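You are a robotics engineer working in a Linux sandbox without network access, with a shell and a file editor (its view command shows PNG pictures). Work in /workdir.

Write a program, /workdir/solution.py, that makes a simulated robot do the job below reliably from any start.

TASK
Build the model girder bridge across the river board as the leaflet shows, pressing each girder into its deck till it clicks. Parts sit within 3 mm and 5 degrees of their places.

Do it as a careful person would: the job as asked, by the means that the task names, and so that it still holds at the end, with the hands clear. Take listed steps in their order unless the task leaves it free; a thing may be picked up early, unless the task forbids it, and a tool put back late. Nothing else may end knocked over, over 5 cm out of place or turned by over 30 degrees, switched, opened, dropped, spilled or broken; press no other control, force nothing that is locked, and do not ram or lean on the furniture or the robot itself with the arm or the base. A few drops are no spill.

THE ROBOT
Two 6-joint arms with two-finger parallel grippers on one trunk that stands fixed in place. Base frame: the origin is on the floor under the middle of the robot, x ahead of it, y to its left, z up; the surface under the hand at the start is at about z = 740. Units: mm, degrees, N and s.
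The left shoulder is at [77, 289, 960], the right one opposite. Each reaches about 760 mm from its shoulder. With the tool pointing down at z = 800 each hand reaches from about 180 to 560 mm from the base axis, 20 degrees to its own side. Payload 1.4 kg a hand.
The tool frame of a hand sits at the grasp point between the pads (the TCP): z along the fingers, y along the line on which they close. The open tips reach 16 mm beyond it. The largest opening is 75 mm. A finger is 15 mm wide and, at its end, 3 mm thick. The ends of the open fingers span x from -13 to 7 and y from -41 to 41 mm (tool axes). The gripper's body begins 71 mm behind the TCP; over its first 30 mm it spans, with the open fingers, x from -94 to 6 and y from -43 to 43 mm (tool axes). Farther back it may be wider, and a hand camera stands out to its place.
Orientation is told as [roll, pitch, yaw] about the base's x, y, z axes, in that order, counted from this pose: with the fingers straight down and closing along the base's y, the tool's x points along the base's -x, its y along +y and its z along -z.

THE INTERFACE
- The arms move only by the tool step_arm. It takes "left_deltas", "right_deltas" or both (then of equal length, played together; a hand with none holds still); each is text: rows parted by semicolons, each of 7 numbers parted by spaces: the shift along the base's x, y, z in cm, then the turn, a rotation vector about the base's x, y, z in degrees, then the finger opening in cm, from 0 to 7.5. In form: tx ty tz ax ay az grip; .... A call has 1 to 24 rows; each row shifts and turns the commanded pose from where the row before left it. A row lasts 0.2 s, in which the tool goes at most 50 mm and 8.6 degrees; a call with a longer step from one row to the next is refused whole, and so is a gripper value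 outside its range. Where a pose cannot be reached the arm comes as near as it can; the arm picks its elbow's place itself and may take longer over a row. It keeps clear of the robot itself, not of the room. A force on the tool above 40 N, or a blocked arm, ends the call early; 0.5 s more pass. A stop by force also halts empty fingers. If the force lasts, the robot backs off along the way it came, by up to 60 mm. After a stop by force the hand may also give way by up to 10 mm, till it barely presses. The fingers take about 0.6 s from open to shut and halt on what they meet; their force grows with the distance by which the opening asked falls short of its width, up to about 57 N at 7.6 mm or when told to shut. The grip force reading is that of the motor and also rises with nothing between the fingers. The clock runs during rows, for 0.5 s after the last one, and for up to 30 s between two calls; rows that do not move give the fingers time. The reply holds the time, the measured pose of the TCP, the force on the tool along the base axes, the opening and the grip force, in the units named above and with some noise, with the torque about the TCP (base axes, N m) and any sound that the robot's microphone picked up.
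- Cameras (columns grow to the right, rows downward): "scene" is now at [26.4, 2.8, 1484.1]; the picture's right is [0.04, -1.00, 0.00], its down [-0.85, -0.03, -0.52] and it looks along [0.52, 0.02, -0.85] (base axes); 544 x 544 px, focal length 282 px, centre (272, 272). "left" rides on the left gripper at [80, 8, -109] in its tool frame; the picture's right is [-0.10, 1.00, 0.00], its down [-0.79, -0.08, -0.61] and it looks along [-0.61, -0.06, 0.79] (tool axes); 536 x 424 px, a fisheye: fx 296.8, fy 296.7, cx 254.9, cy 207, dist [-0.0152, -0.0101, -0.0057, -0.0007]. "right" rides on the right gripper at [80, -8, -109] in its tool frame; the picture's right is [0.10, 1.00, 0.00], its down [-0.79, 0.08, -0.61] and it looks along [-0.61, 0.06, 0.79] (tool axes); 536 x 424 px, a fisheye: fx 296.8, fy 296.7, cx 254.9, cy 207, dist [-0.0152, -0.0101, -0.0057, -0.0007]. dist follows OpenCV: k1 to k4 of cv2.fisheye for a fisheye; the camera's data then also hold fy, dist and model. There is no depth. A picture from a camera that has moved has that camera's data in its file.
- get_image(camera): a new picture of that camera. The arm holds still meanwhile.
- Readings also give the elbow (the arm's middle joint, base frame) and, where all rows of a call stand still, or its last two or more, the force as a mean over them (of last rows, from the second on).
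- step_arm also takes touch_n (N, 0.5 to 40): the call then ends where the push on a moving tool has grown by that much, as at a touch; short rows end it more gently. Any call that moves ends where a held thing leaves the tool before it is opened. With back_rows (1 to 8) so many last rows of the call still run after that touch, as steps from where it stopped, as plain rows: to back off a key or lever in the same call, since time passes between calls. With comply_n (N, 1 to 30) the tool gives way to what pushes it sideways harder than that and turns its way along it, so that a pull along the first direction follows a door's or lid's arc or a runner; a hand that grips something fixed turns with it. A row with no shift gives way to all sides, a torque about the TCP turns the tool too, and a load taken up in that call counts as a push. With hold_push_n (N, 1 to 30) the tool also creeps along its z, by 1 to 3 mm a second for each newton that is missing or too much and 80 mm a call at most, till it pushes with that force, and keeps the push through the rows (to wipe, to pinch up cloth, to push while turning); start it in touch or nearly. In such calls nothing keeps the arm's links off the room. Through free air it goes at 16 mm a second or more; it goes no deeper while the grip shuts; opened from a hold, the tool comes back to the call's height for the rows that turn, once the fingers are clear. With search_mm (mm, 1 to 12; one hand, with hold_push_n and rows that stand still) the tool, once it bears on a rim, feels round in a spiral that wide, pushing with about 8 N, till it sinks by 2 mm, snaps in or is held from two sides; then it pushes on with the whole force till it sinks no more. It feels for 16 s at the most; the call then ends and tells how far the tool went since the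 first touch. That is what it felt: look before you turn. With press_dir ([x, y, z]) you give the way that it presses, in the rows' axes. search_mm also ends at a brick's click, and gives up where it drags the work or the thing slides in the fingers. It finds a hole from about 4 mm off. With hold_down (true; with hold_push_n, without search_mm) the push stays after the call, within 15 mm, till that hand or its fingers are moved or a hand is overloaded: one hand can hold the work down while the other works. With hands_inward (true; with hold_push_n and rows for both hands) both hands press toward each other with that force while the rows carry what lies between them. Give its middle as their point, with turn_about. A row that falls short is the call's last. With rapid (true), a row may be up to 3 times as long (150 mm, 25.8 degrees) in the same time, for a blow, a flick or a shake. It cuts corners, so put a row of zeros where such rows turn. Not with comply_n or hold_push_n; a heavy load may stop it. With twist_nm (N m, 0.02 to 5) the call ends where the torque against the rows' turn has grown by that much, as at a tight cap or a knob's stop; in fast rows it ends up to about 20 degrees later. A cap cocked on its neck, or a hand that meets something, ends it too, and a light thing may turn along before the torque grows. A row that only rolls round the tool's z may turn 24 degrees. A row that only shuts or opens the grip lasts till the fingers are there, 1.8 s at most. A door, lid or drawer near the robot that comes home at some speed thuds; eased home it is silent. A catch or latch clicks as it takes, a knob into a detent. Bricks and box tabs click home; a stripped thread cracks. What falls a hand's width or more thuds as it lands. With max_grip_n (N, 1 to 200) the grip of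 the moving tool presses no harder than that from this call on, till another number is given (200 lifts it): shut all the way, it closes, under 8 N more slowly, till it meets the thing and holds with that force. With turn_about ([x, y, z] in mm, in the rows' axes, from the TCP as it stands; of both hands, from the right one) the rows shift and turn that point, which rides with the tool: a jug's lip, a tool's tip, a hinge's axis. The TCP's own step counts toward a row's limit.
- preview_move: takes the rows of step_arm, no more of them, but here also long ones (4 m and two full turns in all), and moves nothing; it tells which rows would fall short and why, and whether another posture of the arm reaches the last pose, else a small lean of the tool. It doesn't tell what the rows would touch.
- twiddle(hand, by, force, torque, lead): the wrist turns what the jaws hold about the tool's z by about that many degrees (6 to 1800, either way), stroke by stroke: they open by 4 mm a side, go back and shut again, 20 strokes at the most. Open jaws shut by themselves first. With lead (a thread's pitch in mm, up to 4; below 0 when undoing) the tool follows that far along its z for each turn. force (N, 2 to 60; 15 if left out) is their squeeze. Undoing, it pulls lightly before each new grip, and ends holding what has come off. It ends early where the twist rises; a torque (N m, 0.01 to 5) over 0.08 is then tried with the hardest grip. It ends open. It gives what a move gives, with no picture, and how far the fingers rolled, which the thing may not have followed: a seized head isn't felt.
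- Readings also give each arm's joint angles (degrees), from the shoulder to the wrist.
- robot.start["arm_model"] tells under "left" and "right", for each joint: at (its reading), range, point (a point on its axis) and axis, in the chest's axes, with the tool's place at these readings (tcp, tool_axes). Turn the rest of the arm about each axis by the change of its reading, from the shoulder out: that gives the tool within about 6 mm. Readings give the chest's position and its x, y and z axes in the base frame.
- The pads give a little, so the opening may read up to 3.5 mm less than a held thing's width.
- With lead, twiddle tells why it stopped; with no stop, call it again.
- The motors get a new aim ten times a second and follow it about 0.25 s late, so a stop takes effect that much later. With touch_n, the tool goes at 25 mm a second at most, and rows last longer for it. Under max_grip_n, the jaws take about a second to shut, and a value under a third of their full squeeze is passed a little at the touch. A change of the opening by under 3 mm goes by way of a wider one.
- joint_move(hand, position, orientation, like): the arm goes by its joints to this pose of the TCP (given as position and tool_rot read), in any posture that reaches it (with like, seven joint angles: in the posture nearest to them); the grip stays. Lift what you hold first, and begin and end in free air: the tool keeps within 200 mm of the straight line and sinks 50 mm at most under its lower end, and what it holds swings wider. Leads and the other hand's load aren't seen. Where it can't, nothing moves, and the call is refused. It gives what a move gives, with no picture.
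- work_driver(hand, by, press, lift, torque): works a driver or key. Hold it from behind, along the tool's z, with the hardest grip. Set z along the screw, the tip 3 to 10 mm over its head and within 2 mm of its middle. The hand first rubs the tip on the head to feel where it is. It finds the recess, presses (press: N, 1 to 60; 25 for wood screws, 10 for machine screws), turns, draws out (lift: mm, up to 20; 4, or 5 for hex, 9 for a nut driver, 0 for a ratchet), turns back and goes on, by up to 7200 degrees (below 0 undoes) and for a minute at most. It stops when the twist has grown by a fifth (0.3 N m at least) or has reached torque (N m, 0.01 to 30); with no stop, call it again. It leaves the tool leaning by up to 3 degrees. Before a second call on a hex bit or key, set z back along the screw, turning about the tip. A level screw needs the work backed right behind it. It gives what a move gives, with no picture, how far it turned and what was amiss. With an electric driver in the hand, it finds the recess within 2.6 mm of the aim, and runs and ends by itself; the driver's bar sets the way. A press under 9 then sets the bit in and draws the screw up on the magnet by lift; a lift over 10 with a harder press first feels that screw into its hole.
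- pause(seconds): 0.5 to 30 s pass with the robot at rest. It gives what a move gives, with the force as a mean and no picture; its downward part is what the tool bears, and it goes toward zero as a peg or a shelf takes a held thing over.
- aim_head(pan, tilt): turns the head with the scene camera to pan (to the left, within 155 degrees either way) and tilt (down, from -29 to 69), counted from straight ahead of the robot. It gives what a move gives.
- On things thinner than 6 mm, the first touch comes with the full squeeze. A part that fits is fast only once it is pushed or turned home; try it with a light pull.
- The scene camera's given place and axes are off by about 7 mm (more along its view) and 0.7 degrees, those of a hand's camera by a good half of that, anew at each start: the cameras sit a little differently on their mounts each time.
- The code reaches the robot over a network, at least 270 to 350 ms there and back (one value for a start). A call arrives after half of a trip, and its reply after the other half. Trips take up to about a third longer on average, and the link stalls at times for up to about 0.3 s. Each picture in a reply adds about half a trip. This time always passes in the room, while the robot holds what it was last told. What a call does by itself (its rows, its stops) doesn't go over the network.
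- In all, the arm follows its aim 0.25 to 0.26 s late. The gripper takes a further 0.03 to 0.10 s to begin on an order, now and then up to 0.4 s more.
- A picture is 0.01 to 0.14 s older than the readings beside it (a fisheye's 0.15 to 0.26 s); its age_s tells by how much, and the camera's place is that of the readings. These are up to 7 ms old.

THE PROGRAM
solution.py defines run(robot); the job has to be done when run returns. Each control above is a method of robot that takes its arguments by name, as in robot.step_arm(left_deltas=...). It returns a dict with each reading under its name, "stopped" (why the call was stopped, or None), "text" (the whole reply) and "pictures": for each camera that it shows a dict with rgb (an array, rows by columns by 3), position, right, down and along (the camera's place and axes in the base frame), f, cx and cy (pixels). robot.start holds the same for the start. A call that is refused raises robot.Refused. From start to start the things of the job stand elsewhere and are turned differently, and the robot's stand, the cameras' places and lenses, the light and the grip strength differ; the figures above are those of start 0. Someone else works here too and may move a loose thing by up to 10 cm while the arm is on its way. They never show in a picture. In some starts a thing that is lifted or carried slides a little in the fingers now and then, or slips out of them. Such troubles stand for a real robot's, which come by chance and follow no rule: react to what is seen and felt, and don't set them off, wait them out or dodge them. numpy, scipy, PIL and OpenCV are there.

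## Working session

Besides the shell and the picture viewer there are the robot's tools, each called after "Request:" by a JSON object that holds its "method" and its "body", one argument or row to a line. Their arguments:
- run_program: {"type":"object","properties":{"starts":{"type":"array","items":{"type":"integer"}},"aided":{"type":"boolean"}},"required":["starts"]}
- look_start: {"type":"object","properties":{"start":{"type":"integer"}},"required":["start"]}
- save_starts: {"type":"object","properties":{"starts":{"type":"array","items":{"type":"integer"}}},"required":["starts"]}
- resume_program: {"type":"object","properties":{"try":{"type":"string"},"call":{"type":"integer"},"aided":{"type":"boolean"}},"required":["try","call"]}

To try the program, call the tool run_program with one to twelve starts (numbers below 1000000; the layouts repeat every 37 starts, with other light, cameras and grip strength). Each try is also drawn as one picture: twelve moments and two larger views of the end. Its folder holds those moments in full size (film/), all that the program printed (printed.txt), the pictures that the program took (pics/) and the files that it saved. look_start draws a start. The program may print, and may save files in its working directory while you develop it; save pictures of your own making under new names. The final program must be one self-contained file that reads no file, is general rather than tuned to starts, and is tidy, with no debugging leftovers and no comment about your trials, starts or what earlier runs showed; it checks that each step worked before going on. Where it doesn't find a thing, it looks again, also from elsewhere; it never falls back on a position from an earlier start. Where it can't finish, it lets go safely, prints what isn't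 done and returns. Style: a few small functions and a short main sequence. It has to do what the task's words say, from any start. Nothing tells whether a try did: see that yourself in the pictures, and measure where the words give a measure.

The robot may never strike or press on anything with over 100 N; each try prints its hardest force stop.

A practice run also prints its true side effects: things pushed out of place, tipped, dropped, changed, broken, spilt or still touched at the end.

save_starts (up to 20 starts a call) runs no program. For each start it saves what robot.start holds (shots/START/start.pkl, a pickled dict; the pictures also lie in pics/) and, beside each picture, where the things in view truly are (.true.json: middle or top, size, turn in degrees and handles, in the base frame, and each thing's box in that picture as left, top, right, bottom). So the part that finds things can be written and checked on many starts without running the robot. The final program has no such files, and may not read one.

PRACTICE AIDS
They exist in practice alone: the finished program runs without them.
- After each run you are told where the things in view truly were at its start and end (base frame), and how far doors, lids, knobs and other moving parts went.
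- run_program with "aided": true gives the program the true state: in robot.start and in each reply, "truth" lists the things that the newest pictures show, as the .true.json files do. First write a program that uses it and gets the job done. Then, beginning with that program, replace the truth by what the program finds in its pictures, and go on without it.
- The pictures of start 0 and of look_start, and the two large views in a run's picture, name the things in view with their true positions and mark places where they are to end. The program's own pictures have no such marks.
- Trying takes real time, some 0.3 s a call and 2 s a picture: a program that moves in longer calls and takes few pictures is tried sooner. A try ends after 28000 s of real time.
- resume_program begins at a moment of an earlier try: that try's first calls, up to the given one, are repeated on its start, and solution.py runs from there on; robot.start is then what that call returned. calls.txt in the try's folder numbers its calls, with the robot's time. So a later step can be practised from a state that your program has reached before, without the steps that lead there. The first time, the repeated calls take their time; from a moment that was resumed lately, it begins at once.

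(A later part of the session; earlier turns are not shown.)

Request:
{"method": "run_program", "body": {
  "starts": [21,9,4,25,28,36,0,2,7,12,13,30],
  "aided": true
}}

```text
start 21: the program ran to its end; ended at 1838 s after 971 calls; force stops 0; side effects: none; picture: runs/028_start21/film.png
truly, at the start (base frame, mm): river board middle [638.0, 34.0, 755.0], turned -91.0 degrees; stone abutment middle [376.0, 326.0, 773.0], turned 83.0 degrees; stone abutment middle [673.0, 439.0, 778.0], turned 156.0 degrees; pointed pier footing middle [566.0, 326.0, 760.0], turned 68.0 degrees; stone pier middle [536.0, 430.0, 768.0], turned 0.0 degrees; top bracing middle [406.0, -39.0, 757.0], turned -93.0 degrees; top bracing middle [413.0, 110.0, 757.0], turned -93.0 degrees; bridge deck middle [490.0, -76.0, 760.0], turned -93.0 degrees; bridge deck middle [500.0, 139.0, 760.0], turned -93.0 degrees; lattice girder middle [490.0, -331.0, 787.0], turned -90.0 degrees; lattice girder middle [540.0, -332.0, 787.0], turned -90.0 degrees; lattice girder middle [590.0, -332.0, 787.0], turned -90.0 degrees; lattice girder middle [640.0, -332.0, 787.0], turned -90.0 degrees; masonry board middle [545.0, 370.0, 743.0], turned -90.0 degrees; girder board middle [565.0, -332.0, 750.0], turned -90.0 degrees
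truly, at the end (base frame, mm): river board middle [611.0, 36.0, 755.0], turned -92.0 degrees; stone abutment middle [605.0, -145.0, 793.0], turned -92.0 degrees; stone abutment middle [616.0, 218.0, 793.0], turned 88.0 degrees; pointed pier footing middle [610.0, 36.0, 774.0], turned 88.0 degrees; stone pier middle [610.0, 36.0, 802.0], turned -92.0 degrees; top bracing middle [607.0, -55.0, 896.0], turned -92.0 degrees; top bracing middle [613.0, 127.0, 896.0], turned -92.0 degrees; bridge deck middle [607.0, -55.0, 823.0], turned -92.0 degrees; bridge deck middle [612.0, 128.0, 823.0], turned 88.0 degrees; lattice girder middle [636.0, 127.0, 859.0], turned 88.0 degrees; lattice girder middle [630.0, -56.0, 859.0], turned 88.0 degrees; lattice girder middle [589.0, 129.0, 859.0], turned 88.0 degrees; lattice girder middle [583.0, -55.0, 859.0], turned 88.0 degrees; masonry board middle [545.0, 370.0, 743.0], turned -90.0 degrees; girder board middle [543.0, -331.0, 750.0], turned -90.0 degrees
troubles 3 seated 12
calls 971 t 1838.3 cpu 354

start 9: the program ran to its end; ended at 1513 s after 820 calls; force stops 0; side effects: none; picture: runs/028_start9/film.png
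truly, at the start (base frame, mm): river board middle [647.0, -81.0, 755.0], turned -93.0 degrees; stone abutment middle [512.0, 218.0, 779.0], turned -89.0 degrees; stone abutment middle [650.0, 429.0, 773.0], turned -162.0 degrees; pointed pier footing middle [413.0, 348.0, 759.0], turned -131.0 degrees; stone pier middle [365.0, 196.0, 762.0], turned 121.0 degrees; top bracing middle [392.0, -145.0, 757.0], turned -90.0 degrees; top bracing middle [392.0, 5.0, 757.0], turned -90.0 degrees; bridge deck middle [478.0, -178.0, 760.0], turned -90.0 degrees; bridge deck middle [478.0, 38.0, 760.0], turned -90.0 degrees; lattice girder middle [487.0, -440.0, 787.0], turned -101.0 degrees; lattice girder middle [536.0, -449.0, 787.0], turned -101.0 degrees; lattice girder middle [585.0, -459.0, 787.0], turned -101.0 degrees; lattice girder middle [634.0, -468.0, 787.0], turned -101.0 degrees; deck board middle [435.0, -70.0, 746.0], turned -90.0 degrees; masonry board middle [545.0, 270.0, 743.0], turned -90.0 degrees; girder board middle [560.0, -454.0, 750.0], turned -101.0 degrees
truly, at the end (base frame, mm): river board middle [615.0, -83.0, 755.0], turned -91.0 degrees; stone abutment middle [611.0, -265.0, 793.0], turned -91.0 degrees; stone abutment middle [619.0, 98.0, 793.0], turned 89.0 degrees; pointed pier footing middle [615.0, -83.0, 774.0], turned -91.0 degrees; stone pier middle [614.0, -84.0, 802.0], turned 89.0 degrees; top bracing middle [616.0, 7.0, 896.0], turned -91.0 degrees; top bracing middle [612.0, -175.0, 896.0], turned -91.0 degrees; bridge deck middle [612.0, -175.0, 823.0], turned -91.0 degrees; bridge deck middle [616.0, 8.0, 823.0], turned -91.0 degrees; lattice girder middle [639.0, 7.0, 859.0], turned 89.0 degrees; lattice girder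 middle [635.0, -176.0, 859.0], turned 89.0 degrees; lattice girder middle [592.0, 8.0, 859.0], turned 89.0 degrees; lattice girder middle [588.0, -175.0, 859.0], turned 89.0 degrees; girder board middle [539.0, -460.0, 750.0], turned -100.0 degrees; masonry board middle [545.0, 270.0, 743.0], turned -90.0 degrees
troubles 0 seated 12
calls 820 t 1512.6 cpu 326

start 4: the program ran to its end; ended at 1413 s after 683 calls; force stops 0; side effects: none; picture: runs/028_start4/film.png
truly, at the start (base frame, mm): river board middle [452.0, -23.0, 755.0], turned -89.0 degrees; stone abutment middle [409.0, 295.0, 779.0], turned 103.0 degrees; stone abutment middle [573.0, 371.0, 773.0], turned 29.0 degrees; pointed pier footing middle [221.0, 416.0, 759.0], turned -136.0 degrees; stone pier middle [320.0, 427.0, 766.0], turned 11.0 degrees; top bracing middle [197.0, -94.0, 757.0], turned -91.0 degrees; top bracing middle [198.0, 56.0, 757.0], turned -91.0 degrees; bridge deck middle [282.0, -127.0, 760.0], turned -91.0 degrees; bridge deck middle [284.0, 89.0, 760.0], turned -91.0 degrees; lattice girder middle [301.0, -378.0, 787.0], turned -92.0 degrees; lattice girder middle [351.0, -380.0, 787.0], turned -92.0 degrees; lattice girder middle [400.0, -382.0, 787.0], turned -92.0 degrees; lattice girder middle [450.0, -384.0, 787.0], turned -92.0 degrees; masonry board middle [345.0, 320.0, 743.0], turned -90.0 degrees; girder board middle [376.0, -381.0, 750.0], turned -92.0 degrees; deck board middle [240.0, -19.0, 746.0], turned -91.0 degrees
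truly, at the end (base frame, mm): river board middle [452.0, -23.0, 755.0], turned -89.0 degrees; stone abutment middle [457.0, -205.0, 793.0], turned -89.0 degrees; stone abutment middle [448.0, 159.0, 793.0], turned 91.0 degrees; pointed pier footing middle [453.0, -23.0, 774.0], turned 91.0 degrees; stone pier middle [453.0, -23.0, 802.0], turned -89.0 degrees; top bracing middle [451.0, 68.0, 896.0], turned -88.0 degrees; top bracing middle [455.0, -115.0, 896.0], turned -88.0 degrees; bridge deck middle [451.0, 68.0, 823.0], turned -88.0 degrees; bridge deck middle [455.0, -115.0, 823.0], turned -88.0 degrees; lattice girder middle [479.0, -115.0, 859.0], turned 92.0 degrees; lattice girder middle [432.0, -116.0, 859.0], turned 92.0 degrees; lattice girder middle [428.0, 68.0, 859.0], turned 92.0 degrees; lattice girder middle [475.0, 69.0, 859.0], turned 92.0 degrees; girder board middle [376.0, -381.0, 750.0], turned -92.0 degrees; masonry board middle [345.0, 320.0, 743.0], turned -90.0 degrees
troubles 4 seated 12
calls 683 t 1413.2 cpu 319

start 25: the program ran to its end; ended at 897 s after 459 calls; force stops 0; side effects: bridge girder2 is still touched; picture: runs/028_start25/film.png
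truly, at the start (base frame, mm): river board middle [581.0, 78.0, 755.0], turned -92.0 degrees; stone abutment middle [677.0, 363.0, 773.0], turned 82.0 degrees; stone abutment middle [402.0, 500.0, 778.0], turned -12.0 degrees; pointed pier footing middle [556.0, 423.0, 760.0], turned -29.0 degrees; stone pier middle [328.0, 350.0, 762.0], turned -24.0 degrees; top bracing middle [342.0, 5.0, 757.0], turned -90.0 degrees; top bracing middle [342.0, 155.0, 757.0], turned -90.0 degrees; bridge deck middle [428.0, -28.0, 760.0], turned -90.0 degrees; bridge deck middle [428.0, 188.0, 760.0], turned -90.0 degrees; lattice girder middle [456.0, -296.0, 787.0], turned -100.0 degrees; lattice girder middle [505.0, -305.0, 787.0], turned -100.0 degrees; lattice girder middle [555.0, -314.0, 787.0], turned -100.0 degrees; lattice girder middle [604.0, -323.0, 787.0], turned -100.0 degrees; deck board middle [385.0, 80.0, 746.0], turned -90.0 degrees; masonry board middle [498.0, 412.0, 743.0], turned -89.0 degrees; girder board middle [530.0, -310.0, 750.0], turned -100.0 degrees
truly, at the end (base frame, mm): river board middle [539.0, 78.0, 755.0], turned -91.0 degrees; stone abutment middle [543.0, 260.0, 793.0], turned 89.0 degrees; stone abutment middle [537.0, -104.0, 793.0], turned -92.0 degrees; pointed pier footing middle [540.0, 78.0, 774.0], turned -91.0 degrees; stone pier middle [540.0, 78.0, 802.0], turned -91.0 degrees; top bracing middle [322.0, 7.0, 757.0], turned -91.0 degrees; top bracing middle [325.0, 157.0, 757.0], turned -91.0 degrees; bridge deck middle [539.0, -14.0, 823.0], turned -91.0 degrees; bridge deck middle [541.0, 170.0, 823.0], turned 89.0 degrees; lattice girder middle [565.0, 169.0, 859.0], turned -91.0 degrees; lattice girder middle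 [529.0, -15.0, 931.0], turned -92.0 degrees; lattice girder middle [555.0, -314.0, 787.0], turned -100.0 degrees; lattice girder middle [604.0, -323.0, 787.0], turned -100.0 degrees; deck board middle [365.0, 81.0, 746.0], turned -91.0 degrees; bridge leaflet middle [818.0, -13.0, 873.0], turned -98.0 degrees; girder board middle [530.0, -310.0, 750.0], turned -100.0 degrees
troubles 8 seated 7
ENDED Abort('too many troubles')
calls 459 t 897.3 cpu 213

start 28: the program ran to its end; ended at 1188 s after 608 calls; force stops 0; side effects: none; picture: runs/028_start28/film.png
truly, at the start (base frame, mm): river board middle [570.0, 130.0, 755.0], turned -90.0 degrees; stone abutment middle [470.0, 422.0, 779.0], turned -146.0 degrees; stone abutment middle [688.0, 493.0, 773.0], turned 79.0 degrees; pointed pier footing middle [375.0, 562.0, 759.0], turned -65.0 degrees; stone pier middle [389.0, 396.0, 768.0], turned 1.0 degrees; top bracing middle [342.0, 55.0, 757.0], turned -90.0 degrees; top bracing middle [342.0, 205.0, 757.0], turned -90.0 degrees; bridge deck middle [428.0, 22.0, 760.0], turned -90.0 degrees; bridge deck middle [428.0, 238.0, 760.0], turned -90.0 degrees; lattice girder middle [432.0, -225.0, 787.0], turned -98.0 degrees; lattice girder middle [482.0, -232.0, 787.0], turned -98.0 degrees; lattice girder middle [531.0, -239.0, 787.0], turned -98.0 degrees; lattice girder middle [580.0, -246.0, 787.0], turned -98.0 degrees; deck board middle [385.0, 130.0, 746.0], turned -90.0 degrees; girder board middle [506.0, -235.0, 750.0], turned -98.0 degrees
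truly, at the end (base frame, mm): river board middle [544.0, 128.0, 755.0], turned -90.0 degrees; stone abutment middle [544.0, -54.0, 793.0], turned -90.0 degrees; stone abutment middle [544.0, 310.0, 793.0], turned 90.0 degrees; pointed pier footing middle [544.0, 128.0, 774.0], turned -90.0 degrees; stone pier middle [544.0, 128.0, 802.0], turned -91.0 degrees; top bracing middle [544.0, 36.0, 896.0], turned 90.0 degrees; top bracing middle [544.0, 219.0, 896.0], turned -90.0 degrees; bridge deck middle [545.0, 219.0, 823.0], turned -90.0 degrees; bridge deck middle [544.0, 35.0, 823.0], turned -90.0 degrees; lattice girder middle [568.0, 35.0, 859.0], turned -90.0 degrees; lattice girder middle [521.0, 219.0, 859.0], turned -90.0 degrees; lattice girder middle [568.0, 219.0, 859.0], turned -90.0 degrees; lattice girder middle [521.0, 35.0, 859.0], turned -90.0 degrees; masonry board middle [480.0, 471.0, 743.0], turned -89.0 degrees; girder board middle [475.0, -234.0, 750.0], turned -98.0 degrees; deck board middle [365.0, 130.0, 746.0], turned -90.0 degrees
troubles 0 seated 12
calls 608 t 1187.8 cpu 281

start 36: the program ran to its end; ended at 635 s after 271 calls; force stops 0; side effects: none; picture: runs/028_start36/film.png
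truly, at the start (base frame, mm): river board middle [531.0, 134.0, 755.0], turned -91.0 degrees; stone abutment middle [458.0, 601.0, 773.0], turned -52.0 degrees; stone abutment middle [593.0, 548.0, 776.0], turned -42.0 degrees; pointed pier footing middle [340.0, 383.0, 759.0], turned 82.0 degrees; stone pier middle [362.0, 548.0, 768.0], turned 43.0 degrees; top bracing middle [292.0, 55.0, 757.0], turned -90.0 degrees; top bracing middle [292.0, 205.0, 757.0], turned -90.0 degrees; bridge deck middle [385.0, -22.0, 759.0], turned 81.0 degrees; bridge deck middle [378.0, 238.0, 760.0], turned -90.0 degrees; lattice girder middle [386.0, -251.0, 787.0], turned -107.0 degrees; lattice girder middle [434.0, -266.0, 787.0], turned -107.0 degrees; lattice girder middle [482.0, -280.0, 787.0], turned -107.0 degrees; lattice girder middle [530.0, -294.0, 787.0], turned -107.0 degrees; girder board middle [458.0, -273.0, 750.0], turned -107.0 degrees; masonry board middle [445.0, 470.0, 743.0], turned -90.0 degrees
truly, at the end (base frame, mm): river board middle [510.0, 134.0, 755.0], turned -91.0 degrees; stone abutment middle [458.0, 601.0, 773.0], turned -52.0 degrees; stone abutment middle [593.0, 548.0, 776.0], turned -42.0 degrees; pointed pier footing middle [340.0, 383.0, 759.0], turned 82.0 degrees; stone pier middle [362.0, 548.0, 768.0], turned 43.0 degrees; top bracing middle [292.0, 55.0, 757.0], turned -90.0 degrees; top bracing middle [292.0, 205.0, 757.0], turned -90.0 degrees; bridge deck middle [384.0, -22.0, 759.0], turned 83.0 degrees; bridge deck middle [378.0, 238.0, 760.0], turned -90.0 degrees; lattice girder middle [386.0, -251.0, 787.0], turned -107.0 degrees; lattice girder middle [434.0, -266.0, 787.0], turned -107.0 degrees; lattice girder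 middle [482.0, -280.0, 787.0], turned -107.0 degrees; lattice girder middle [530.0, -294.0, 787.0], turned -107.0 degrees; deck board middle [335.0, 130.0, 746.0], turned -90.0 degrees; girder board middle [458.0, -273.0, 750.0], turned -107.0 degrees; masonry board middle [445.0, 470.0, 743.0], turned -90.0 degrees
troubles 0 seated 0
ENDED Abort('not found')
calls 271 t 634.9 cpu 282

start 0: the program ran to its end; ended at 1294 s after 653 calls; force stops 0; side effects: none; picture: runs/028_start0/film.png
truly, at the start (base frame, mm): river board middle [565.0, 21.0, 755.0], turned -91.0 degrees; stone abutment middle [323.0, 352.0, 773.0], turned -149.0 degrees; stone abutment middle [625.0, 528.0, 773.0], turned 63.0 degrees; pointed pier footing middle [455.0, 352.0, 760.0], turned -24.0 degrees; stone pier middle [392.0, 484.0, 762.0], turned 162.0 degrees; top bracing middle [342.0, -45.0, 757.0], turned -90.0 degrees; top bracing middle [342.0, 105.0, 757.0], turned -90.0 degrees; bridge deck middle [428.0, -78.0, 760.0], turned -90.0 degrees; bridge deck middle [428.0, 138.0, 760.0], turned -90.0 degrees; lattice girder middle [445.0, -391.0, 787.0], turned -76.0 degrees; lattice girder middle [494.0, -379.0, 787.0], turned -76.0 degrees; lattice girder middle [542.0, -367.0, 787.0], turned -76.0 degrees; lattice girder middle [591.0, -355.0, 787.0], turned -76.0 degrees; deck board middle [385.0, 30.0, 746.0], turned -90.0 degrees; girder board middle [518.0, -373.0, 750.0], turned -76.0 degrees; masonry board middle [498.0, 360.0, 743.0], turned -92.0 degrees
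truly, at the end (base frame, mm): river board middle [535.0, 22.0, 755.0], turned -90.0 degrees; stone abutment middle [533.0, -160.0, 793.0], turned -90.0 degrees; stone abutment middle [536.0, 204.0, 793.0], turned 90.0 degrees; pointed pier footing middle [535.0, 22.0, 774.0], turned -90.0 degrees; stone pier middle [534.0, 23.0, 802.0], turned 89.0 degrees; top bracing middle [534.0, -68.0, 896.0], turned 90.0 degrees; top bracing middle [535.0, 114.0, 896.0], turned -91.0 degrees; bridge deck middle [534.0, -69.0, 823.0], turned -90.0 degrees; bridge deck middle [535.0, 115.0, 823.0], turned -91.0 degrees; lattice girder middle [557.0, -69.0, 859.0], turned 90.0 degrees; lattice girder middle [558.0, 114.0, 859.0], turned 89.0 degrees; lattice girder middle [512.0, 115.0, 859.0], turned 89.0 degrees; lattice girder middle [510.0, -69.0, 859.0], turned 89.0 degrees; girder board middle [481.0, -373.0, 750.0], turned -76.0 degrees; masonry board middle [498.0, 360.0, 743.0], turned -92.0 degrees
troubles 1 seated 12
calls 653 t 1293.7 cpu 297

start 2: the program ran to its end; ended at 1363 s after 679 calls; force stops 0; side effects: none; picture: runs/028_start2/film.png
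truly, at the start (base frame, mm): river board middle [472.0, 133.0, 755.0], turned -87.0 degrees; stone abutment middle [349.0, 590.0, 773.0], turned 89.0 degrees; stone abutment middle [559.0, 604.0, 773.0], turned 82.0 degrees; pointed pier footing middle [210.0, 412.0, 754.0], turned -4.0 degrees; stone pier middle [288.0, 396.0, 768.0], turned -127.0 degrees; top bracing middle [242.0, 55.0, 757.0], turned -90.0 degrees; top bracing middle [242.0, 205.0, 757.0], turned -90.0 degrees; bridge deck middle [328.0, 22.0, 760.0], turned -90.0 degrees; bridge deck middle [328.0, 238.0, 760.0], turned -90.0 degrees; lattice girder middle [331.0, -235.0, 787.0], turned -99.0 degrees; lattice girder middle [381.0, -243.0, 787.0], turned -99.0 degrees; lattice girder middle [430.0, -251.0, 787.0], turned -99.0 degrees; lattice girder middle [480.0, -258.0, 787.0], turned -99.0 degrees; deck board middle [285.0, 130.0, 746.0], turned -90.0 degrees; girder board middle [405.0, -247.0, 750.0], turned -99.0 degrees; masonry board middle [395.0, 470.0, 743.0], turned -90.0 degrees
truly, at the end (base frame, mm): river board middle [472.0, 133.0, 755.0], turned -87.0 degrees; stone abutment middle [483.0, -49.0, 793.0], turned -87.0 degrees; stone abutment middle [461.0, 315.0, 793.0], turned 93.0 degrees; pointed pier footing middle [472.0, 133.0, 774.0], turned 93.0 degrees; stone pier middle [473.0, 133.0, 802.0], turned -87.0 degrees; top bracing middle [478.0, 41.0, 896.0], turned -87.0 degrees; top bracing middle [467.0, 225.0, 896.0], turned 94.0 degrees; bridge deck middle [478.0, 41.0, 823.0], turned -87.0 degrees; bridge deck middle [467.0, 224.0, 823.0], turned -86.0 degrees; lattice girder middle [501.0, 42.0, 859.0], turned -87.0 degrees; lattice girder middle [490.0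, 226.0, 859.0], turned -86.0 degrees; lattice girder middle [443.0, 223.0, 859.0], turned -86.0 degrees; lattice girder middle [454.0, 40.0, 859.0], turned -87.0 degrees; masonry board middle [395.0, 470.0, 743.0], turned -90.0 degrees; girder board middle [405.0, -247.0, 750.0], turned -99.0 degrees; deck board middle [285.0, 130.0, 746.0], turned -90.0 degrees
troubles 4 seated 12
calls 679 t 1362.8 cpu 326

start 7: the program ran to its end; ended at 1287 s after 652 calls; force stops 0; side effects: none; picture: runs/028_start7/film.png
truly, at the start (base frame, mm): river board middle [579.0, 24.0, 755.0], turned -89.0 degrees; stone abutment middle [312.0, 381.0, 773.0], turned -153.0 degrees; stone abutment middle [391.0, 492.0, 777.0], turned -23.0 degrees; pointed pier footing middle [466.0, 383.0, 760.0], turned -3.0 degrees; stone pier middle [621.0, 406.0, 767.0], turned -67.0 degrees; top bracing middle [342.0, -45.0, 757.0], turned -90.0 degrees; top bracing middle [342.0, 105.0, 757.0], turned -90.0 degrees; bridge deck middle [428.0, -78.0, 760.0], turned -90.0 degrees; bridge deck middle [428.0, 138.0, 760.0], turned -90.0 degrees; lattice girder middle [444.0, -367.0, 787.0], turned -77.0 degrees; lattice girder middle [493.0, -355.0, 787.0], turned -77.0 degrees; lattice girder middle [542.0, -344.0, 787.0], turned -77.0 degrees; lattice girder middle [591.0, -333.0, 787.0], turned -77.0 degrees; deck board middle [385.0, 30.0, 746.0], turned -90.0 degrees; masonry board middle [486.0, 382.0, 743.0], turned -93.0 degrees; girder board middle [517.0, -350.0, 750.0], turned -77.0 degrees
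truly, at the end (base frame, mm): river board middle [547.0, 22.0, 755.0], turned -89.0 degrees; stone abutment middle [544.0, 203.0, 793.0], turned 91.0 degrees; stone abutment middle [552.0, -161.0, 793.0], turned -89.0 degrees; pointed pier footing middle [547.0, 21.0, 774.0], turned -89.0 degrees; stone pier middle [547.0, 21.0, 802.0], turned -89.0 degrees; top bracing middle [549.0, -71.0, 896.0], turned 92.0 degrees; top bracing middle [546.0, 112.0, 896.0], turned -89.0 degrees; bridge deck middle [550.0, -71.0, 823.0], turned -89.0 degrees; bridge deck middle [545.0, 112.0, 823.0], turned -89.0 degrees; lattice girder middle [573.0, -71.0, 859.0], turned 92.0 degrees; lattice girder middle [569.0, 113.0, 859.0], turned 91.0 degrees; lattice girder middle [522.0, 112.0, 859.0], turned 91.0 degrees; lattice girder middle [526.0, -72.0, 859.0], turned 92.0 degrees; masonry board middle [486.0, 382.0, 743.0], turned -93.0 degrees; girder board middle [477.0, -352.0, 750.0], turned -77.0 degrees
troubles 0 seated 12
calls 652 t 1286.4 cpu 286

start 12: the program ran to its end; ended at 1181 s after 575 calls; force stops 0; side effects: none; picture: runs/028_start12/film.png
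truly, at the start (base frame, mm): river board middle [498.0, 137.0, 755.0], turned -86.0 degrees; stone abutment middle [402.0, 429.0, 779.0], turned -117.0 degrees; stone abutment middle [562.0, 499.0, 773.0], turned -65.0 degrees; pointed pier footing middle [373.0, 557.0, 760.0], turned 119.0 degrees; stone pier middle [222.0, 494.0, 762.0], turned 117.0 degrees; top bracing middle [242.0, 55.0, 757.0], turned -90.0 degrees; top bracing middle [242.0, 205.0, 757.0], turned -90.0 degrees; bridge deck middle [328.0, 22.0, 760.0], turned -90.0 degrees; bridge deck middle [328.0, 238.0, 760.0], turned -90.0 degrees; lattice girder middle [350.0, -258.0, 787.0], turned -102.0 degrees; lattice girder middle [399.0, -269.0, 787.0], turned -102.0 degrees; lattice girder middle [448.0, -279.0, 787.0], turned -102.0 degrees; lattice girder middle [497.0, -290.0, 787.0], turned -102.0 degrees; deck board middle [285.0, 130.0, 746.0], turned -90.0 degrees; girder board middle [424.0, -274.0, 750.0], turned -102.0 degrees; masonry board middle [395.0, 470.0, 743.0], turned -90.0 degrees
truly, at the end (base frame, mm): river board middle [498.0, 137.0, 755.0], turned -86.0 degrees; stone abutment middle [510.0, -45.0, 793.0], turned -86.0 degrees; stone abutment middle [486.0, 318.0, 793.0], turned 94.0 degrees; pointed pier footing middle [498.0, 136.0, 774.0], turned 94.0 degrees; stone pier middle [499.0, 136.0, 802.0], turned -86.0 degrees; top bracing middle [505.0, 44.0, 896.0], turned -86.0 degrees; top bracing middle [493.0, 227.0, 896.0], turned 94.0 degrees; bridge deck middle [505.0, 44.0, 823.0], turned -87.0 degrees; bridge deck middle [492.0, 227.0, 823.0], turned -86.0 degrees; lattice girder middle [528.0, 45.0, 859.0], turned -87.0 degrees; lattice girder middle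 [516.0, 229.0, 859.0], turned -86.0 degrees; lattice girder middle [469.0, 226.0, 859.0], turned -86.0 degrees; lattice girder middle [482.0, 42.0, 859.0], turned -87.0 degrees; masonry board middle [395.0, 470.0, 743.0], turned -90.0 degrees; girder board middle [423.0, -274.0, 750.0], turned -102.0 degrees; deck board middle [285.0, 130.0, 746.0], turned -90.0 degrees
troubles 0 seated 12
calls 575 t 1181.2 cpu 276

start 13: the program ran to its end; ended at 1151 s after 559 calls; force stops 0; side effects: none; picture: runs/028_start13/film.png
truly, at the start (base frame, mm): river board middle [501.0, -14.0, 755.0], turned -90.0 degrees; stone abutment middle [293.0, 438.0, 773.0], turned 68.0 degrees; stone abutment middle [476.0, 437.0, 776.0], turned 5.0 degrees; pointed pier footing middle [463.0, 283.0, 760.0], turned -115.0 degrees; stone pier middle [589.0, 339.0, 762.0], turned 139.0 degrees; top bracing middle [242.0, -95.0, 757.0], turned -90.0 degrees; top bracing middle [242.0, 55.0, 757.0], turned -90.0 degrees; bridge deck middle [328.0, -128.0, 760.0], turned -90.0 degrees; bridge deck middle [267.0, 263.0, 753.0], turned -118.0 degrees; lattice girder middle [348.0, -391.0, 787.0], turned -87.0 degrees; lattice girder middle [398.0, -388.0, 787.0], turned -87.0 degrees; lattice girder middle [448.0, -386.0, 787.0], turned -87.0 degrees; lattice girder middle [498.0, -383.0, 787.0], turned -87.0 degrees; deck board middle [285.0, -20.0, 746.0], turned -90.0 degrees; girder board middle [423.0, -387.0, 750.0], turned -87.0 degrees; masonry board middle [395.0, 320.0, 743.0], turned -90.0 degrees
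truly, at the end (base frame, mm): river board middle [501.0, -14.0, 755.0], turned -90.0 degrees; stone abutment middle [500.0, 168.0, 793.0], turned 90.0 degrees; stone abutment middle [501.0, -196.0, 793.0], turned -90.0 degrees; pointed pier footing middle [501.0, -14.0, 774.0], turned -90.0 degrees; stone pier middle [501.0, -14.0, 802.0], turned 90.0 degrees; top bracing middle [501.0, 77.0, 896.0], turned -90.0 degrees; top bracing middle [501.0, -107.0, 896.0], turned -91.0 degrees; bridge deck middle [501.0, -106.0, 823.0], turned -90.0 degrees; bridge deck middle [501.0, 78.0, 823.0], turned 90.0 degrees; lattice girder middle [525.0, -106.0, 859.0], turned 90.0 degrees; lattice girder middle [525.0, 78.0, 859.0], turned 90.0 degrees; lattice girder middle [478.0, 78.0, 859.0], turned 90.0 degrees; lattice girder middle [478.0, -106.0, 859.0], turned 90.0 degrees; masonry board middle [395.0, 320.0, 743.0], turned -90.0 degrees; girder board middle [423.0, -387.0, 750.0], turned -87.0 degrees
troubles 0 seated 12
calls 559 t 1151.2 cpu 284

start 30: the program ran to its end; ended at 1529 s after 749 calls; force stops 0; side effects: none; picture: runs/028_start30/film.png
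truly, at the start (base frame, mm): river board middle [551.0, -30.0, 755.0], turned -90.0 degrees; stone abutment middle [632.0, 259.0, 773.0], turned 2.0 degrees; stone abutment middle [521.0, 454.0, 773.0], turned 123.0 degrees; pointed pier footing middle [500.0, 254.0, 760.0], turned -103.0 degrees; stone pier middle [380.0, 361.0, 768.0], turned -142.0 degrees; top bracing middle [292.0, -95.0, 757.0], turned -90.0 degrees; top bracing middle [292.0, 55.0, 757.0], turned -90.0 degrees; bridge deck middle [290.0, -275.0, 752.0], turned 108.0 degrees; bridge deck middle [260.0, 222.0, 752.0], turned 86.0 degrees; lattice girder middle [402.0, -413.0, 787.0], turned -93.0 degrees; lattice girder middle [452.0, -415.0, 787.0], turned -93.0 degrees; lattice girder middle [502.0, -417.0, 787.0], turned -93.0 degrees; lattice girder middle [552.0, -420.0, 787.0], turned -93.0 degrees; deck board middle [335.0, -20.0, 746.0], turned -90.0 degrees; girder board middle [477.0, -416.0, 750.0], turned -93.0 degrees; masonry board middle [455.0, 300.0, 743.0], turned -89.0 degrees
truly, at the end (base frame, mm): river board middle [544.0, -30.0, 755.0], turned -90.0 degrees; stone abutment middle [543.0, 152.0, 793.0], turned 91.0 degrees; stone abutment middle [544.0, -211.0, 793.0], turned -90.0 degrees; pointed pier footing middle [544.0, -29.0, 774.0], turned -90.0 degrees; stone pier middle [543.0, -30.0, 802.0], turned -91.0 degrees; top bracing middle [543.0, -120.0, 896.0], turned 90.0 degrees; top bracing middle [543.0, 62.0, 896.0], turned 90.0 degrees; bridge deck middle [544.0, -121.0, 823.0], turned -90.0 degrees; bridge deck middle [543.0, 62.0, 823.0], turned -90.0 degrees; lattice girder middle [566.0, 62.0, 859.0], turned 90.0 degrees; lattice girder middle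 [567.0, -121.0, 859.0], turned 90.0 degrees; lattice girder middle [519.0, 62.0, 859.0], turned 90.0 degrees; lattice girder middle [520.0, -121.0, 859.0], turned 90.0 degrees; girder board middle [477.0, -416.0, 750.0], turned -93.0 degrees; masonry board middle [455.0, 300.0, 743.0], turned -89.0 degrees
troubles 1 seated 12
calls 749 t 1528.4 cpu 337
```

```bash
cd /workdir; ls; wc -l src/*.py; for s in 25 36; do echo == $s; grep -n 'STOP\|TEXT\|Trying\|LOST\|built\|Stopped\|settle.*False' runs/028_start$s/log.txt | cut -c1-130; done
```

```text
build.sh
crop.py
dev
pics
runs
shots
solution.py
src
start0
v
   85 src/10_geometry.py
  221 src/20_shapes.py
  134 src/30_pictures.py
  139 src/40_filter.py
  253 src/50_arms.py
  132 src/60_site.py
  197 src/65_seeing.py
   44 src/70_plan.py
  228 src/80_skills.py
   64 src/85_boards.py
   78 src/87_mishaps.py
   84 src/90_job.py
 1659 total
== 25
323:   settle 0 False [-0.8 -1.3]
338:   settle 1 False [-0.8 -1.3]
353:   settle 2 False [0 -1.4]
368:   TEXT 402 ['heard: snap']
405:   settle 0 False [0.2 0.4]
414:   TEXT 445 ['right hand out of reach, approached as far as the arm can: row 2 (row 2: joint 4 at its end (1 is at the shoulde
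415:Trying again: the right arm was sent out of reach.
417:   TEXT 447 ['right hand out of reach, approached as far as the arm can: row 2 (row 2: joint 4 at its end (1 is at the shoulde
418:Trying again: the right arm was sent out of reach.
420:   TEXT 449 ['right hand out of reach, approached as far as the arm can: row 2 (row 2: joint 4 at its end (1 is at the shoulde
421:Trying again: the right arm was sent out of reach.
423:   TEXT 451 ['right hand out of reach, approached as far as the arm can: row 2 (row 2: joint 4 at its end (1 is at the shoulde
424:Trying again: the right arm was sent out of reach.
426:   TEXT 453 ['right hand out of reach, approached as far as the arm can: row 2 (row 2: joint 4 at its end (1 is at the shoulde
427:Trying again: the right arm was sent out of reach.
429:   TEXT 455 ['right hand out of reach, approached as far as the arm can: row 2 (row 2: joint 4 at its end (1 is at the shoulde
430:Trying again: the right arm was sent out of reach.
432:   TEXT 457 ['right hand out of reach, approached as far as the arm can: row 2 (row 2: joint 4 at its end (1 is at the shoulde
433:Trying again: the right arm was sent out of reach.
435:   TEXT 459 ['right hand out of reach, approached as far as the arm can: row 2 (row 2: joint 4 at its end (1 is at the shoulde
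436:Trying again: the right arm was sent out of reach.
== 36
167:   LOST ['deck']
312:   LOST ['abutment', 'abutment', 'footing', 'pier']
```

```bash
cd /workdir; cat src/10_geometry.py src/20_shapes.py
```

```text
"""Builds the model girder bridge.

One filter holds the places of all parts and the errors of both arms and all cameras; every picture refines it by
matching the edges of the parts' known shapes. Lengths are in mm, angles in degrees. The frame of a part has x across
the bridge, y along it and z up from the middle of its foot.
"""
import itertools
from contextlib import suppress
from functools import lru_cache

import cv2
import numpy as np
from numpy.linalg import inv, norm
from scipy.linalg import block_diag
from scipy.ndimage import gaussian_filter1d
from scipy.spatial import ConvexHull
from scipy.spatial.transform import Rotation

TABLE = 740.
SIGNS = (-1, 1)
DOWN = np.diag([-1., 1, -1])
RANDOM = np.random.default_rng(0)


class Trouble(Exception):
    """A step did not work."""


# ---------------------------------------------------------------- geometry

def spin(axes, angles):
    return Rotation.from_euler(axes, angles, degrees=True).as_matrix()


def pose(shift=(0, 0, 0), turn=np.eye(3)):
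    """A pose as a 4 x 4 matrix, or a stack of them."""
    result = np.zeros(np.broadcast_shapes(np.shape(shift)[:-1], turn.shape[:-2]) + (4, 4))
    result[..., :3, :3], result[..., :3, 3], result[..., 3, 3] = turn, shift, 1
    return result


def flat(x, y, z, yaw=0):
    return pose((x, y, z), spin('z', yaw))


def raised(place, height):
    return pose((0, 0, height)) @ place


def carry(place, points):
    return np.asarray(points, float) @ place[:3, :3].T + place[:3, 3]


def unit(vectors):
    return vectors / (norm(vectors, axis=-1, keepdims=True) + 1e-12)


def yaw_of(place):
    return np.degrees(np.arctan2(place[1, 0], place[0, 0]))


def twist(change):
    return pose(change[:3], Rotation.from_rotvec(change[3:], degrees=True).as_matrix())


def gap(start, end):
    """The shift and the rotation vector, in the outer axes, that lead from one pose to the other."""
    turn = Rotation.from_matrix(end[:3, :3] @ start[:3, :3].T).as_rotvec(degrees=True)
    return np.r_[end[:3, 3] - start[:3, 3], turn]


def backed(tool, way):
    return tool @ pose((0, 0, -way))


def grid(*values):
    return np.array(list(itertools.product(*values)), float)


def adjoint(place):
    """Turns a small motion in a frame's own axes into one about the outer origin."""
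    turn = place[:3, :3]
    return np.block([[turn, np.radians(np.cross(place[:3, 3], turn.T)).T], [np.zeros((3, 3)), turn]])


# ---------------------------------------------------------------- shapes

# Per material, measured against the table top: log red/green, log blue/green, log brightness and log texture,
# first their means and then their spreads.
MATERIALS = {
    'other': (0, 0, -.3, -3.5, .4, .4, .9, 1.2),
    'table': (0, 0, -.05, -5.5, .02, .03, .3, .6),
    'wood': (.15, -.23, -.03, -5.3, .045, .08, .3, .8),
    'grass': (-.17, -.56, -.48, -4, .04, .08, .3, .5),
    'water': (-.26, .07, -.55, -5.1, .06, .06, .35, .6),
    'sand': (.09, -.13, -.08, -4.5, .04, .07, .3, .5),
    'timber': (.21, -.31, -.5, -3.7, .08, .12, .4, .7),
    'stone': (.13, -.21, -.32, -3.5, .035, .06, .35, .55),
    'grey': (.02, .02, -.21, -4.6, .025, .035, .25, .9),
    'track': (.09, -.06, -.75, -2.1, .06, .08, .4, .5),
    'brass': (.12, -.12, -.35, -2.1, .05, .08, .4, .4),
    'hole': (.1, -.05, -1, -2.3, .25, .15, .6, .7),
    'red': (.92, -.21, -.7, -3.3, .18, .11, .4, .9),
    'black': (.03, .03, -1.1, -3.8, .12, .12, .45, .8),
}
PAINT = {name: number for number, name in enumerate(MATERIALS)}
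COLOURS = np.array(list(MATERIALS.values()), np.float32)
SHADE = np.float32([.045, -.07, -1])

# Cross sections of a finger in the tool frame: z, x of its back, y of its inner and of its outer face.
FINGER = np.array([(16, -5.1, 0, 1.1), (10, -12.1, 0, 2.6), (-12, -29.2, .4, 6.5), (-25, -40.4, 1.1, 11.9),
                   (-44, -60, 1.9, 19.7), (-54, -94, 2.3, 22.4), (-70, -94, 2.6, 23)])


class Solid:
    """A convex piece of a body."""

    def __init__(self, corners, side, top=None):
        self.corners = corners = np.array(corners, float)
        hull = ConvexHull(corners)
        self.planes = hull.equations[np.unique(hull.equations.round(4) + 0., axis=0, return_index=True)[1]]
        touch = np.abs(corners @ self.planes[:, :3].T + self.planes[:, 3]) < 1e-3
        self.edges = [corners[[i, j]] for i, j in itertools.combinations(hull.vertices, 2)
                      if (touch[i] & touch[j]).sum() > 1]
        self.paint = np.where(self.planes[:, 2] > .99, PAINT[top or side], PAINT[side])
        self.triangles = corners[hull.simplices]
        self.low, self.high = corners.min(0), corners.max(0)
        self.middle, self.radius = (self.low + self.high) / 2, norm(self.high - self.low) / 2


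def prism(outline, low, high, *paints):
    return Solid([(x, y, z) for x, y in outline for z in (low, high)], *paints)


def block(x, y, width, length, low, high, *paints):
    return prism([(x + i * width / 2, y + j * length / 2) for i in SIGNS for j in SIGNS], low, high, *paints)


def bar(start, end, width):
    side = unit(np.subtract(end, start)) @ [[0, 1], [-1, 0]] * width / 2
    return [start + side, start - side, end + side, end - side]


def ring(x, y, radius):
    return [(x + radius * np.cos(a), y + radius * np.sin(a)) for a in np.radians(np.arange(0, 360, 45))]


def peg(x, y, z, height=9):
    levels = (3, 0), (3, height - 3), (1.6, height)
    return Solid([(*point, z + rise) for radius, rise in levels for point in ring(x, y, radius)], 'timber')


def masonry(length, width, height):
    return [block(0, 0, length - 1.4, width - 2, 0, height - 3, 'stone'), block(0, 0, length, width, height - 3, height, 'grey')]


def river_shape():
    def strip(xs, sign, inner, outer, paint):
        shore = [(x, sign * y - 5.2 * np.sin(x / 20.2) * (y < 230)) for x in xs for y in (inner, outer)]
        return prism(shore, 19.99, 20.01, paint)

    cuts = np.linspace(-75, 75, 11)
    bands = (140.2, 152.5, 'sand'), (152.5, 230, 'grass')
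    return ([block(0, 0, 150, 460, 1.4, 20, 'timber', 'water')]
            + [strip(xs, sign, *band) for xs in zip(cuts, cuts[1:]) for sign in SIGNS for band in bands]
            + [peg(22 * i, 182.6 * j, 20, 10) for i in SIGNS for j in (-1, 0, 1)])


def abutment_shape():
    return masonry(76, 40, 56) + [block(0, 11.5, 74.2, 15, 56, 66, 'stone'), peg(0, -6.5, 56)]


def footing_shape():
    points = [prism([(37.3 * i, 20), (37.3 * i, -20), (58 * i, 0)], 0, 17, 'stone') for i in SIGNS]
    return masonry(76, 42, 20) + points + [peg(22 * i, 0, 20) for i in SIGNS]


def pier_shape():
    return masonry(68, 34, 36) + [peg(0, 8.7 * i, 36) for i in SIGNS]


def deck_shape():
    return ([block(0, 0, 58, 183, 0, 10, 'grey'), block(0, 0, 30.2, 178, 10, 12, 'track')]
            + [block(23.5 * i, 55 * j, 5.8, 14.8, 9.99, 10.01, 'hole') for i in SIGNS for j in SIGNS]
            + [block(8.7 * i, 0, 1.4, 182, 12, 15, 'brass') for i in SIGNS])


def girder_shape():
    def strut(foot, head):
        return Solid([(x, y, z) for y, z in bar((foot, 10.8), (head, 67.4), 4.4) for x in (-2, 2)], 'red')

    struts = (78.3, 52.5), (26, 51.7), (26.3, .3)
    return ([block(0, 0, 5, 170, 8, 14, 'red'), block(0, 0, 5, 107.4, 62, 73, 'red')]
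            + [block(0, 55 * i, 5, 14, 0, 8, 'red') for i in SIGNS]
            + [block(0, 42 * i, 2.7, 2.7, 73, 80, 'red') for i in SIGNS]
            + [strut(foot * i, head * i) for foot, head in struts for i in SIGNS])


def bracing_shape():
    return ([block(23.65 * i, 0, 10.7, 100, 0, 8, 'red') for i in SIGNS]
            + [prism(ring(23.6 * i, 42 * j, 2.3), 7.99, 8.01, 'hole') for i in SIGNS for j in SIGNS]
            + [block(0, y, 36.6, 5.8, 1, 7, 'red') for y in (-47.1, 0, 47.1)]
            + [prism(bar((-18.3 * i, 1.8 * j), (18.3 * i, 45.5 * j), 3), 4, 5.5, 'red') for i in SIGNS for j in SIGNS])


def rack_shape():
    rails = [block(x + 5.6 * i, 0, 5, 80, 6, 20.5, 'wood') for x in (-75, -25, 25, 75) for i in SIGNS]
    return [block(0, 0, 199, 189, 0, 6, 'wood')] + rails


def tray_shape():
    cleats = (43, 78, 7), (43, 138, 7), (-43, 46, 5), (-43, 104, 5)
    return [block(0, 0, 160, 420, 0, 6, 'wood')] + [block(x, y * i, 64, width, 6, 13, 'wood') for x, y, width in cleats for i in SIGNS]


@lru_cache
def hand_shape(opening):
    """A hand in the tool frame: twelve pieces of fingers, then the body and the camera."""
    def corners(sign, z, back, inner, outer):
        return [(x, sign * (opening / 2 + y), z) for x in (back, 6.5) for y in (inner, outer)]

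    return ([Solid(corners(sign, *a) + corners(sign, *b), 'black')
             for a, b in zip(FINGER, FINGER[1:]) for sign in SIGNS]
            + [block(x, 0, 31, 90, -86, -68, 'black') for x in (-80, -49, -18)]
            + [block(-55, 0, 82, 62, -125, -86, 'black'), block(-44, 0, 80, 94, -200, -125, 'black'),
               block(28, 0, 84, 24, -125, -105, 'black'), block(86, 0, 36, 44, -135, -98, 'black')])


def link_shapes():
    """The forearm and the wrist, roughly, in the frames of their joints."""
    cube = grid(SIGNS, SIGNS, SIGNS) * 40
    return [Solid(np.vstack([cube, cube + (245, 0, 60)]), 'other')], [block(35, 0, 140, 70, -40, 80, 'black')]


def edge_points(solids, spacing):
    """Points along all edges, and the step from each to the next."""
    points, steps = [], []
    for start, end in (edge for solid in solids for edge in solid.edges):
        count = int(norm(end - start) / spacing + .3)
        points += [start + (end - start) * (i + .5) / count for i in range(count)]
        steps += [(end - start) / max(count, 1)] * count
    return np.array(points), np.array(steps)


def face_points(solids, count=400):
    """Random points on the outer faces: place, normal times area, and material."""
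    corners = np.concatenate([solid.triangles for solid in solids])
    areas = np.cross(corners[:, 1] - corners[:, 0], corners[:, 2] - corners[:, 0]) / 2
    owners = np.repeat(solids, [len(solid.triangles) for solid in solids])
    chosen = RANDOM.choice(len(corners), count, p=norm(areas, axis=1) / norm(areas, axis=1).sum())
    points = (RANDOM.dirichlet((1, 1, 1), count)[:, None] @ corners[chosen])[:, 0]
    faces = [(solid.planes @ np.r_[point, 1]).argmax() for solid, point in zip(owners[chosen], points)]
    normals = np.array([solid.planes[face, :3] for solid, face in zip(owners[chosen], faces)])
    paint = np.array([solid.paint[face] for solid, face in zip(owners[chosen], faces)])
    outside = np.c_[points + .005 * normals, np.ones(count)].T
    free = np.min([(solid.planes @ outside).max(0) for solid in solids], 0) > 0
    return points[free], normals[free] * norm(areas, axis=1).sum() / count, paint[free]


def distance(points, solids):
    """How far points lie outside the solids, up to 30 mm."""
    result = np.full(points.shape[:-1], 30.)
    low, high = np.min([solid.low for solid in solids], 0), np.max([solid.high for solid in solids], 0)
    near = ((points > low - 30) & (points < high + 30)).all(-1)
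    if near.any():
        points = np.c_[points[near], np.ones(near.sum())].T
        result[near] = np.min([(solid.planes @ points).max(0) for solid in solids if solid.high[2] - solid.low[2] > .1], 0)
    return np.minimum(result, 30)


def hand_skin():
    """Points all over the shut hand, and how each moves as it opens."""
    sections = np.vstack([FINGER, (FINGER[2:5] + FINGER[1:4]) / 2])
    finger = np.array([(x, y, z) for z, back, inner, outer in sections
                       for x in np.linspace(back, 6.5, 2 - int(back / 13)) for y in (inner, max(outer, 3))])
    rest = hand_shape(0)[12:]
    rest = np.unique(np.vstack([edge_points(rest, 22)[0]] + [solid.corners for solid in rest]), axis=0)
    jaws = np.repeat([.5, -.5, 0], [len(finger), len(finger), len(rest)])
    return np.vstack([finger, finger * (1, -1, 1), rest]), np.outer(jaws, (0, 1, 0))


HAND_SKIN, HAND_JAWS = hand_skin()


def cast(eye, rays, bodies):
    """Where rays first meet the bodies: distance, material and the face's normal."""
    depth, paint, normal = np.full(len(rays), 1e9), np.zeros(len(rays), int), np.zeros((len(rays), 3))
    for body in bodies:
        place = body.pose()
        origin, ways = carry(inv(place), eye), rays @ place[:3, :3]
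        for solid in body.solids:
            toward = solid.middle - origin
            outside = toward @ toward - solid.radius ** 2
            near = np.flatnonzero(ways @ toward > (np.sqrt(outside) if outside > 0 else -1e9))
            if len(near):
                rate = ways[near] @ solid.planes[:, :3].T + 1e-12
                reach = -(solid.planes @ np.r_[origin, 1]) / rate
                entries = np.where(rate < 0, reach, -1e9)
                entry, face = entries.max(1), entries.argmax(1)
                hit = (entry > 0) & (entry < np.where(rate > 0, reach, 1e9).min(1)) & (entry < depth[near])
                near, face = near[hit], face[hit]
                depth[near], paint[near] = entry[hit], solid.paint[face]
                normal[near] = solid.planes[face, :3] @ place[:3, :3].T
    return depth, paint, normal
```

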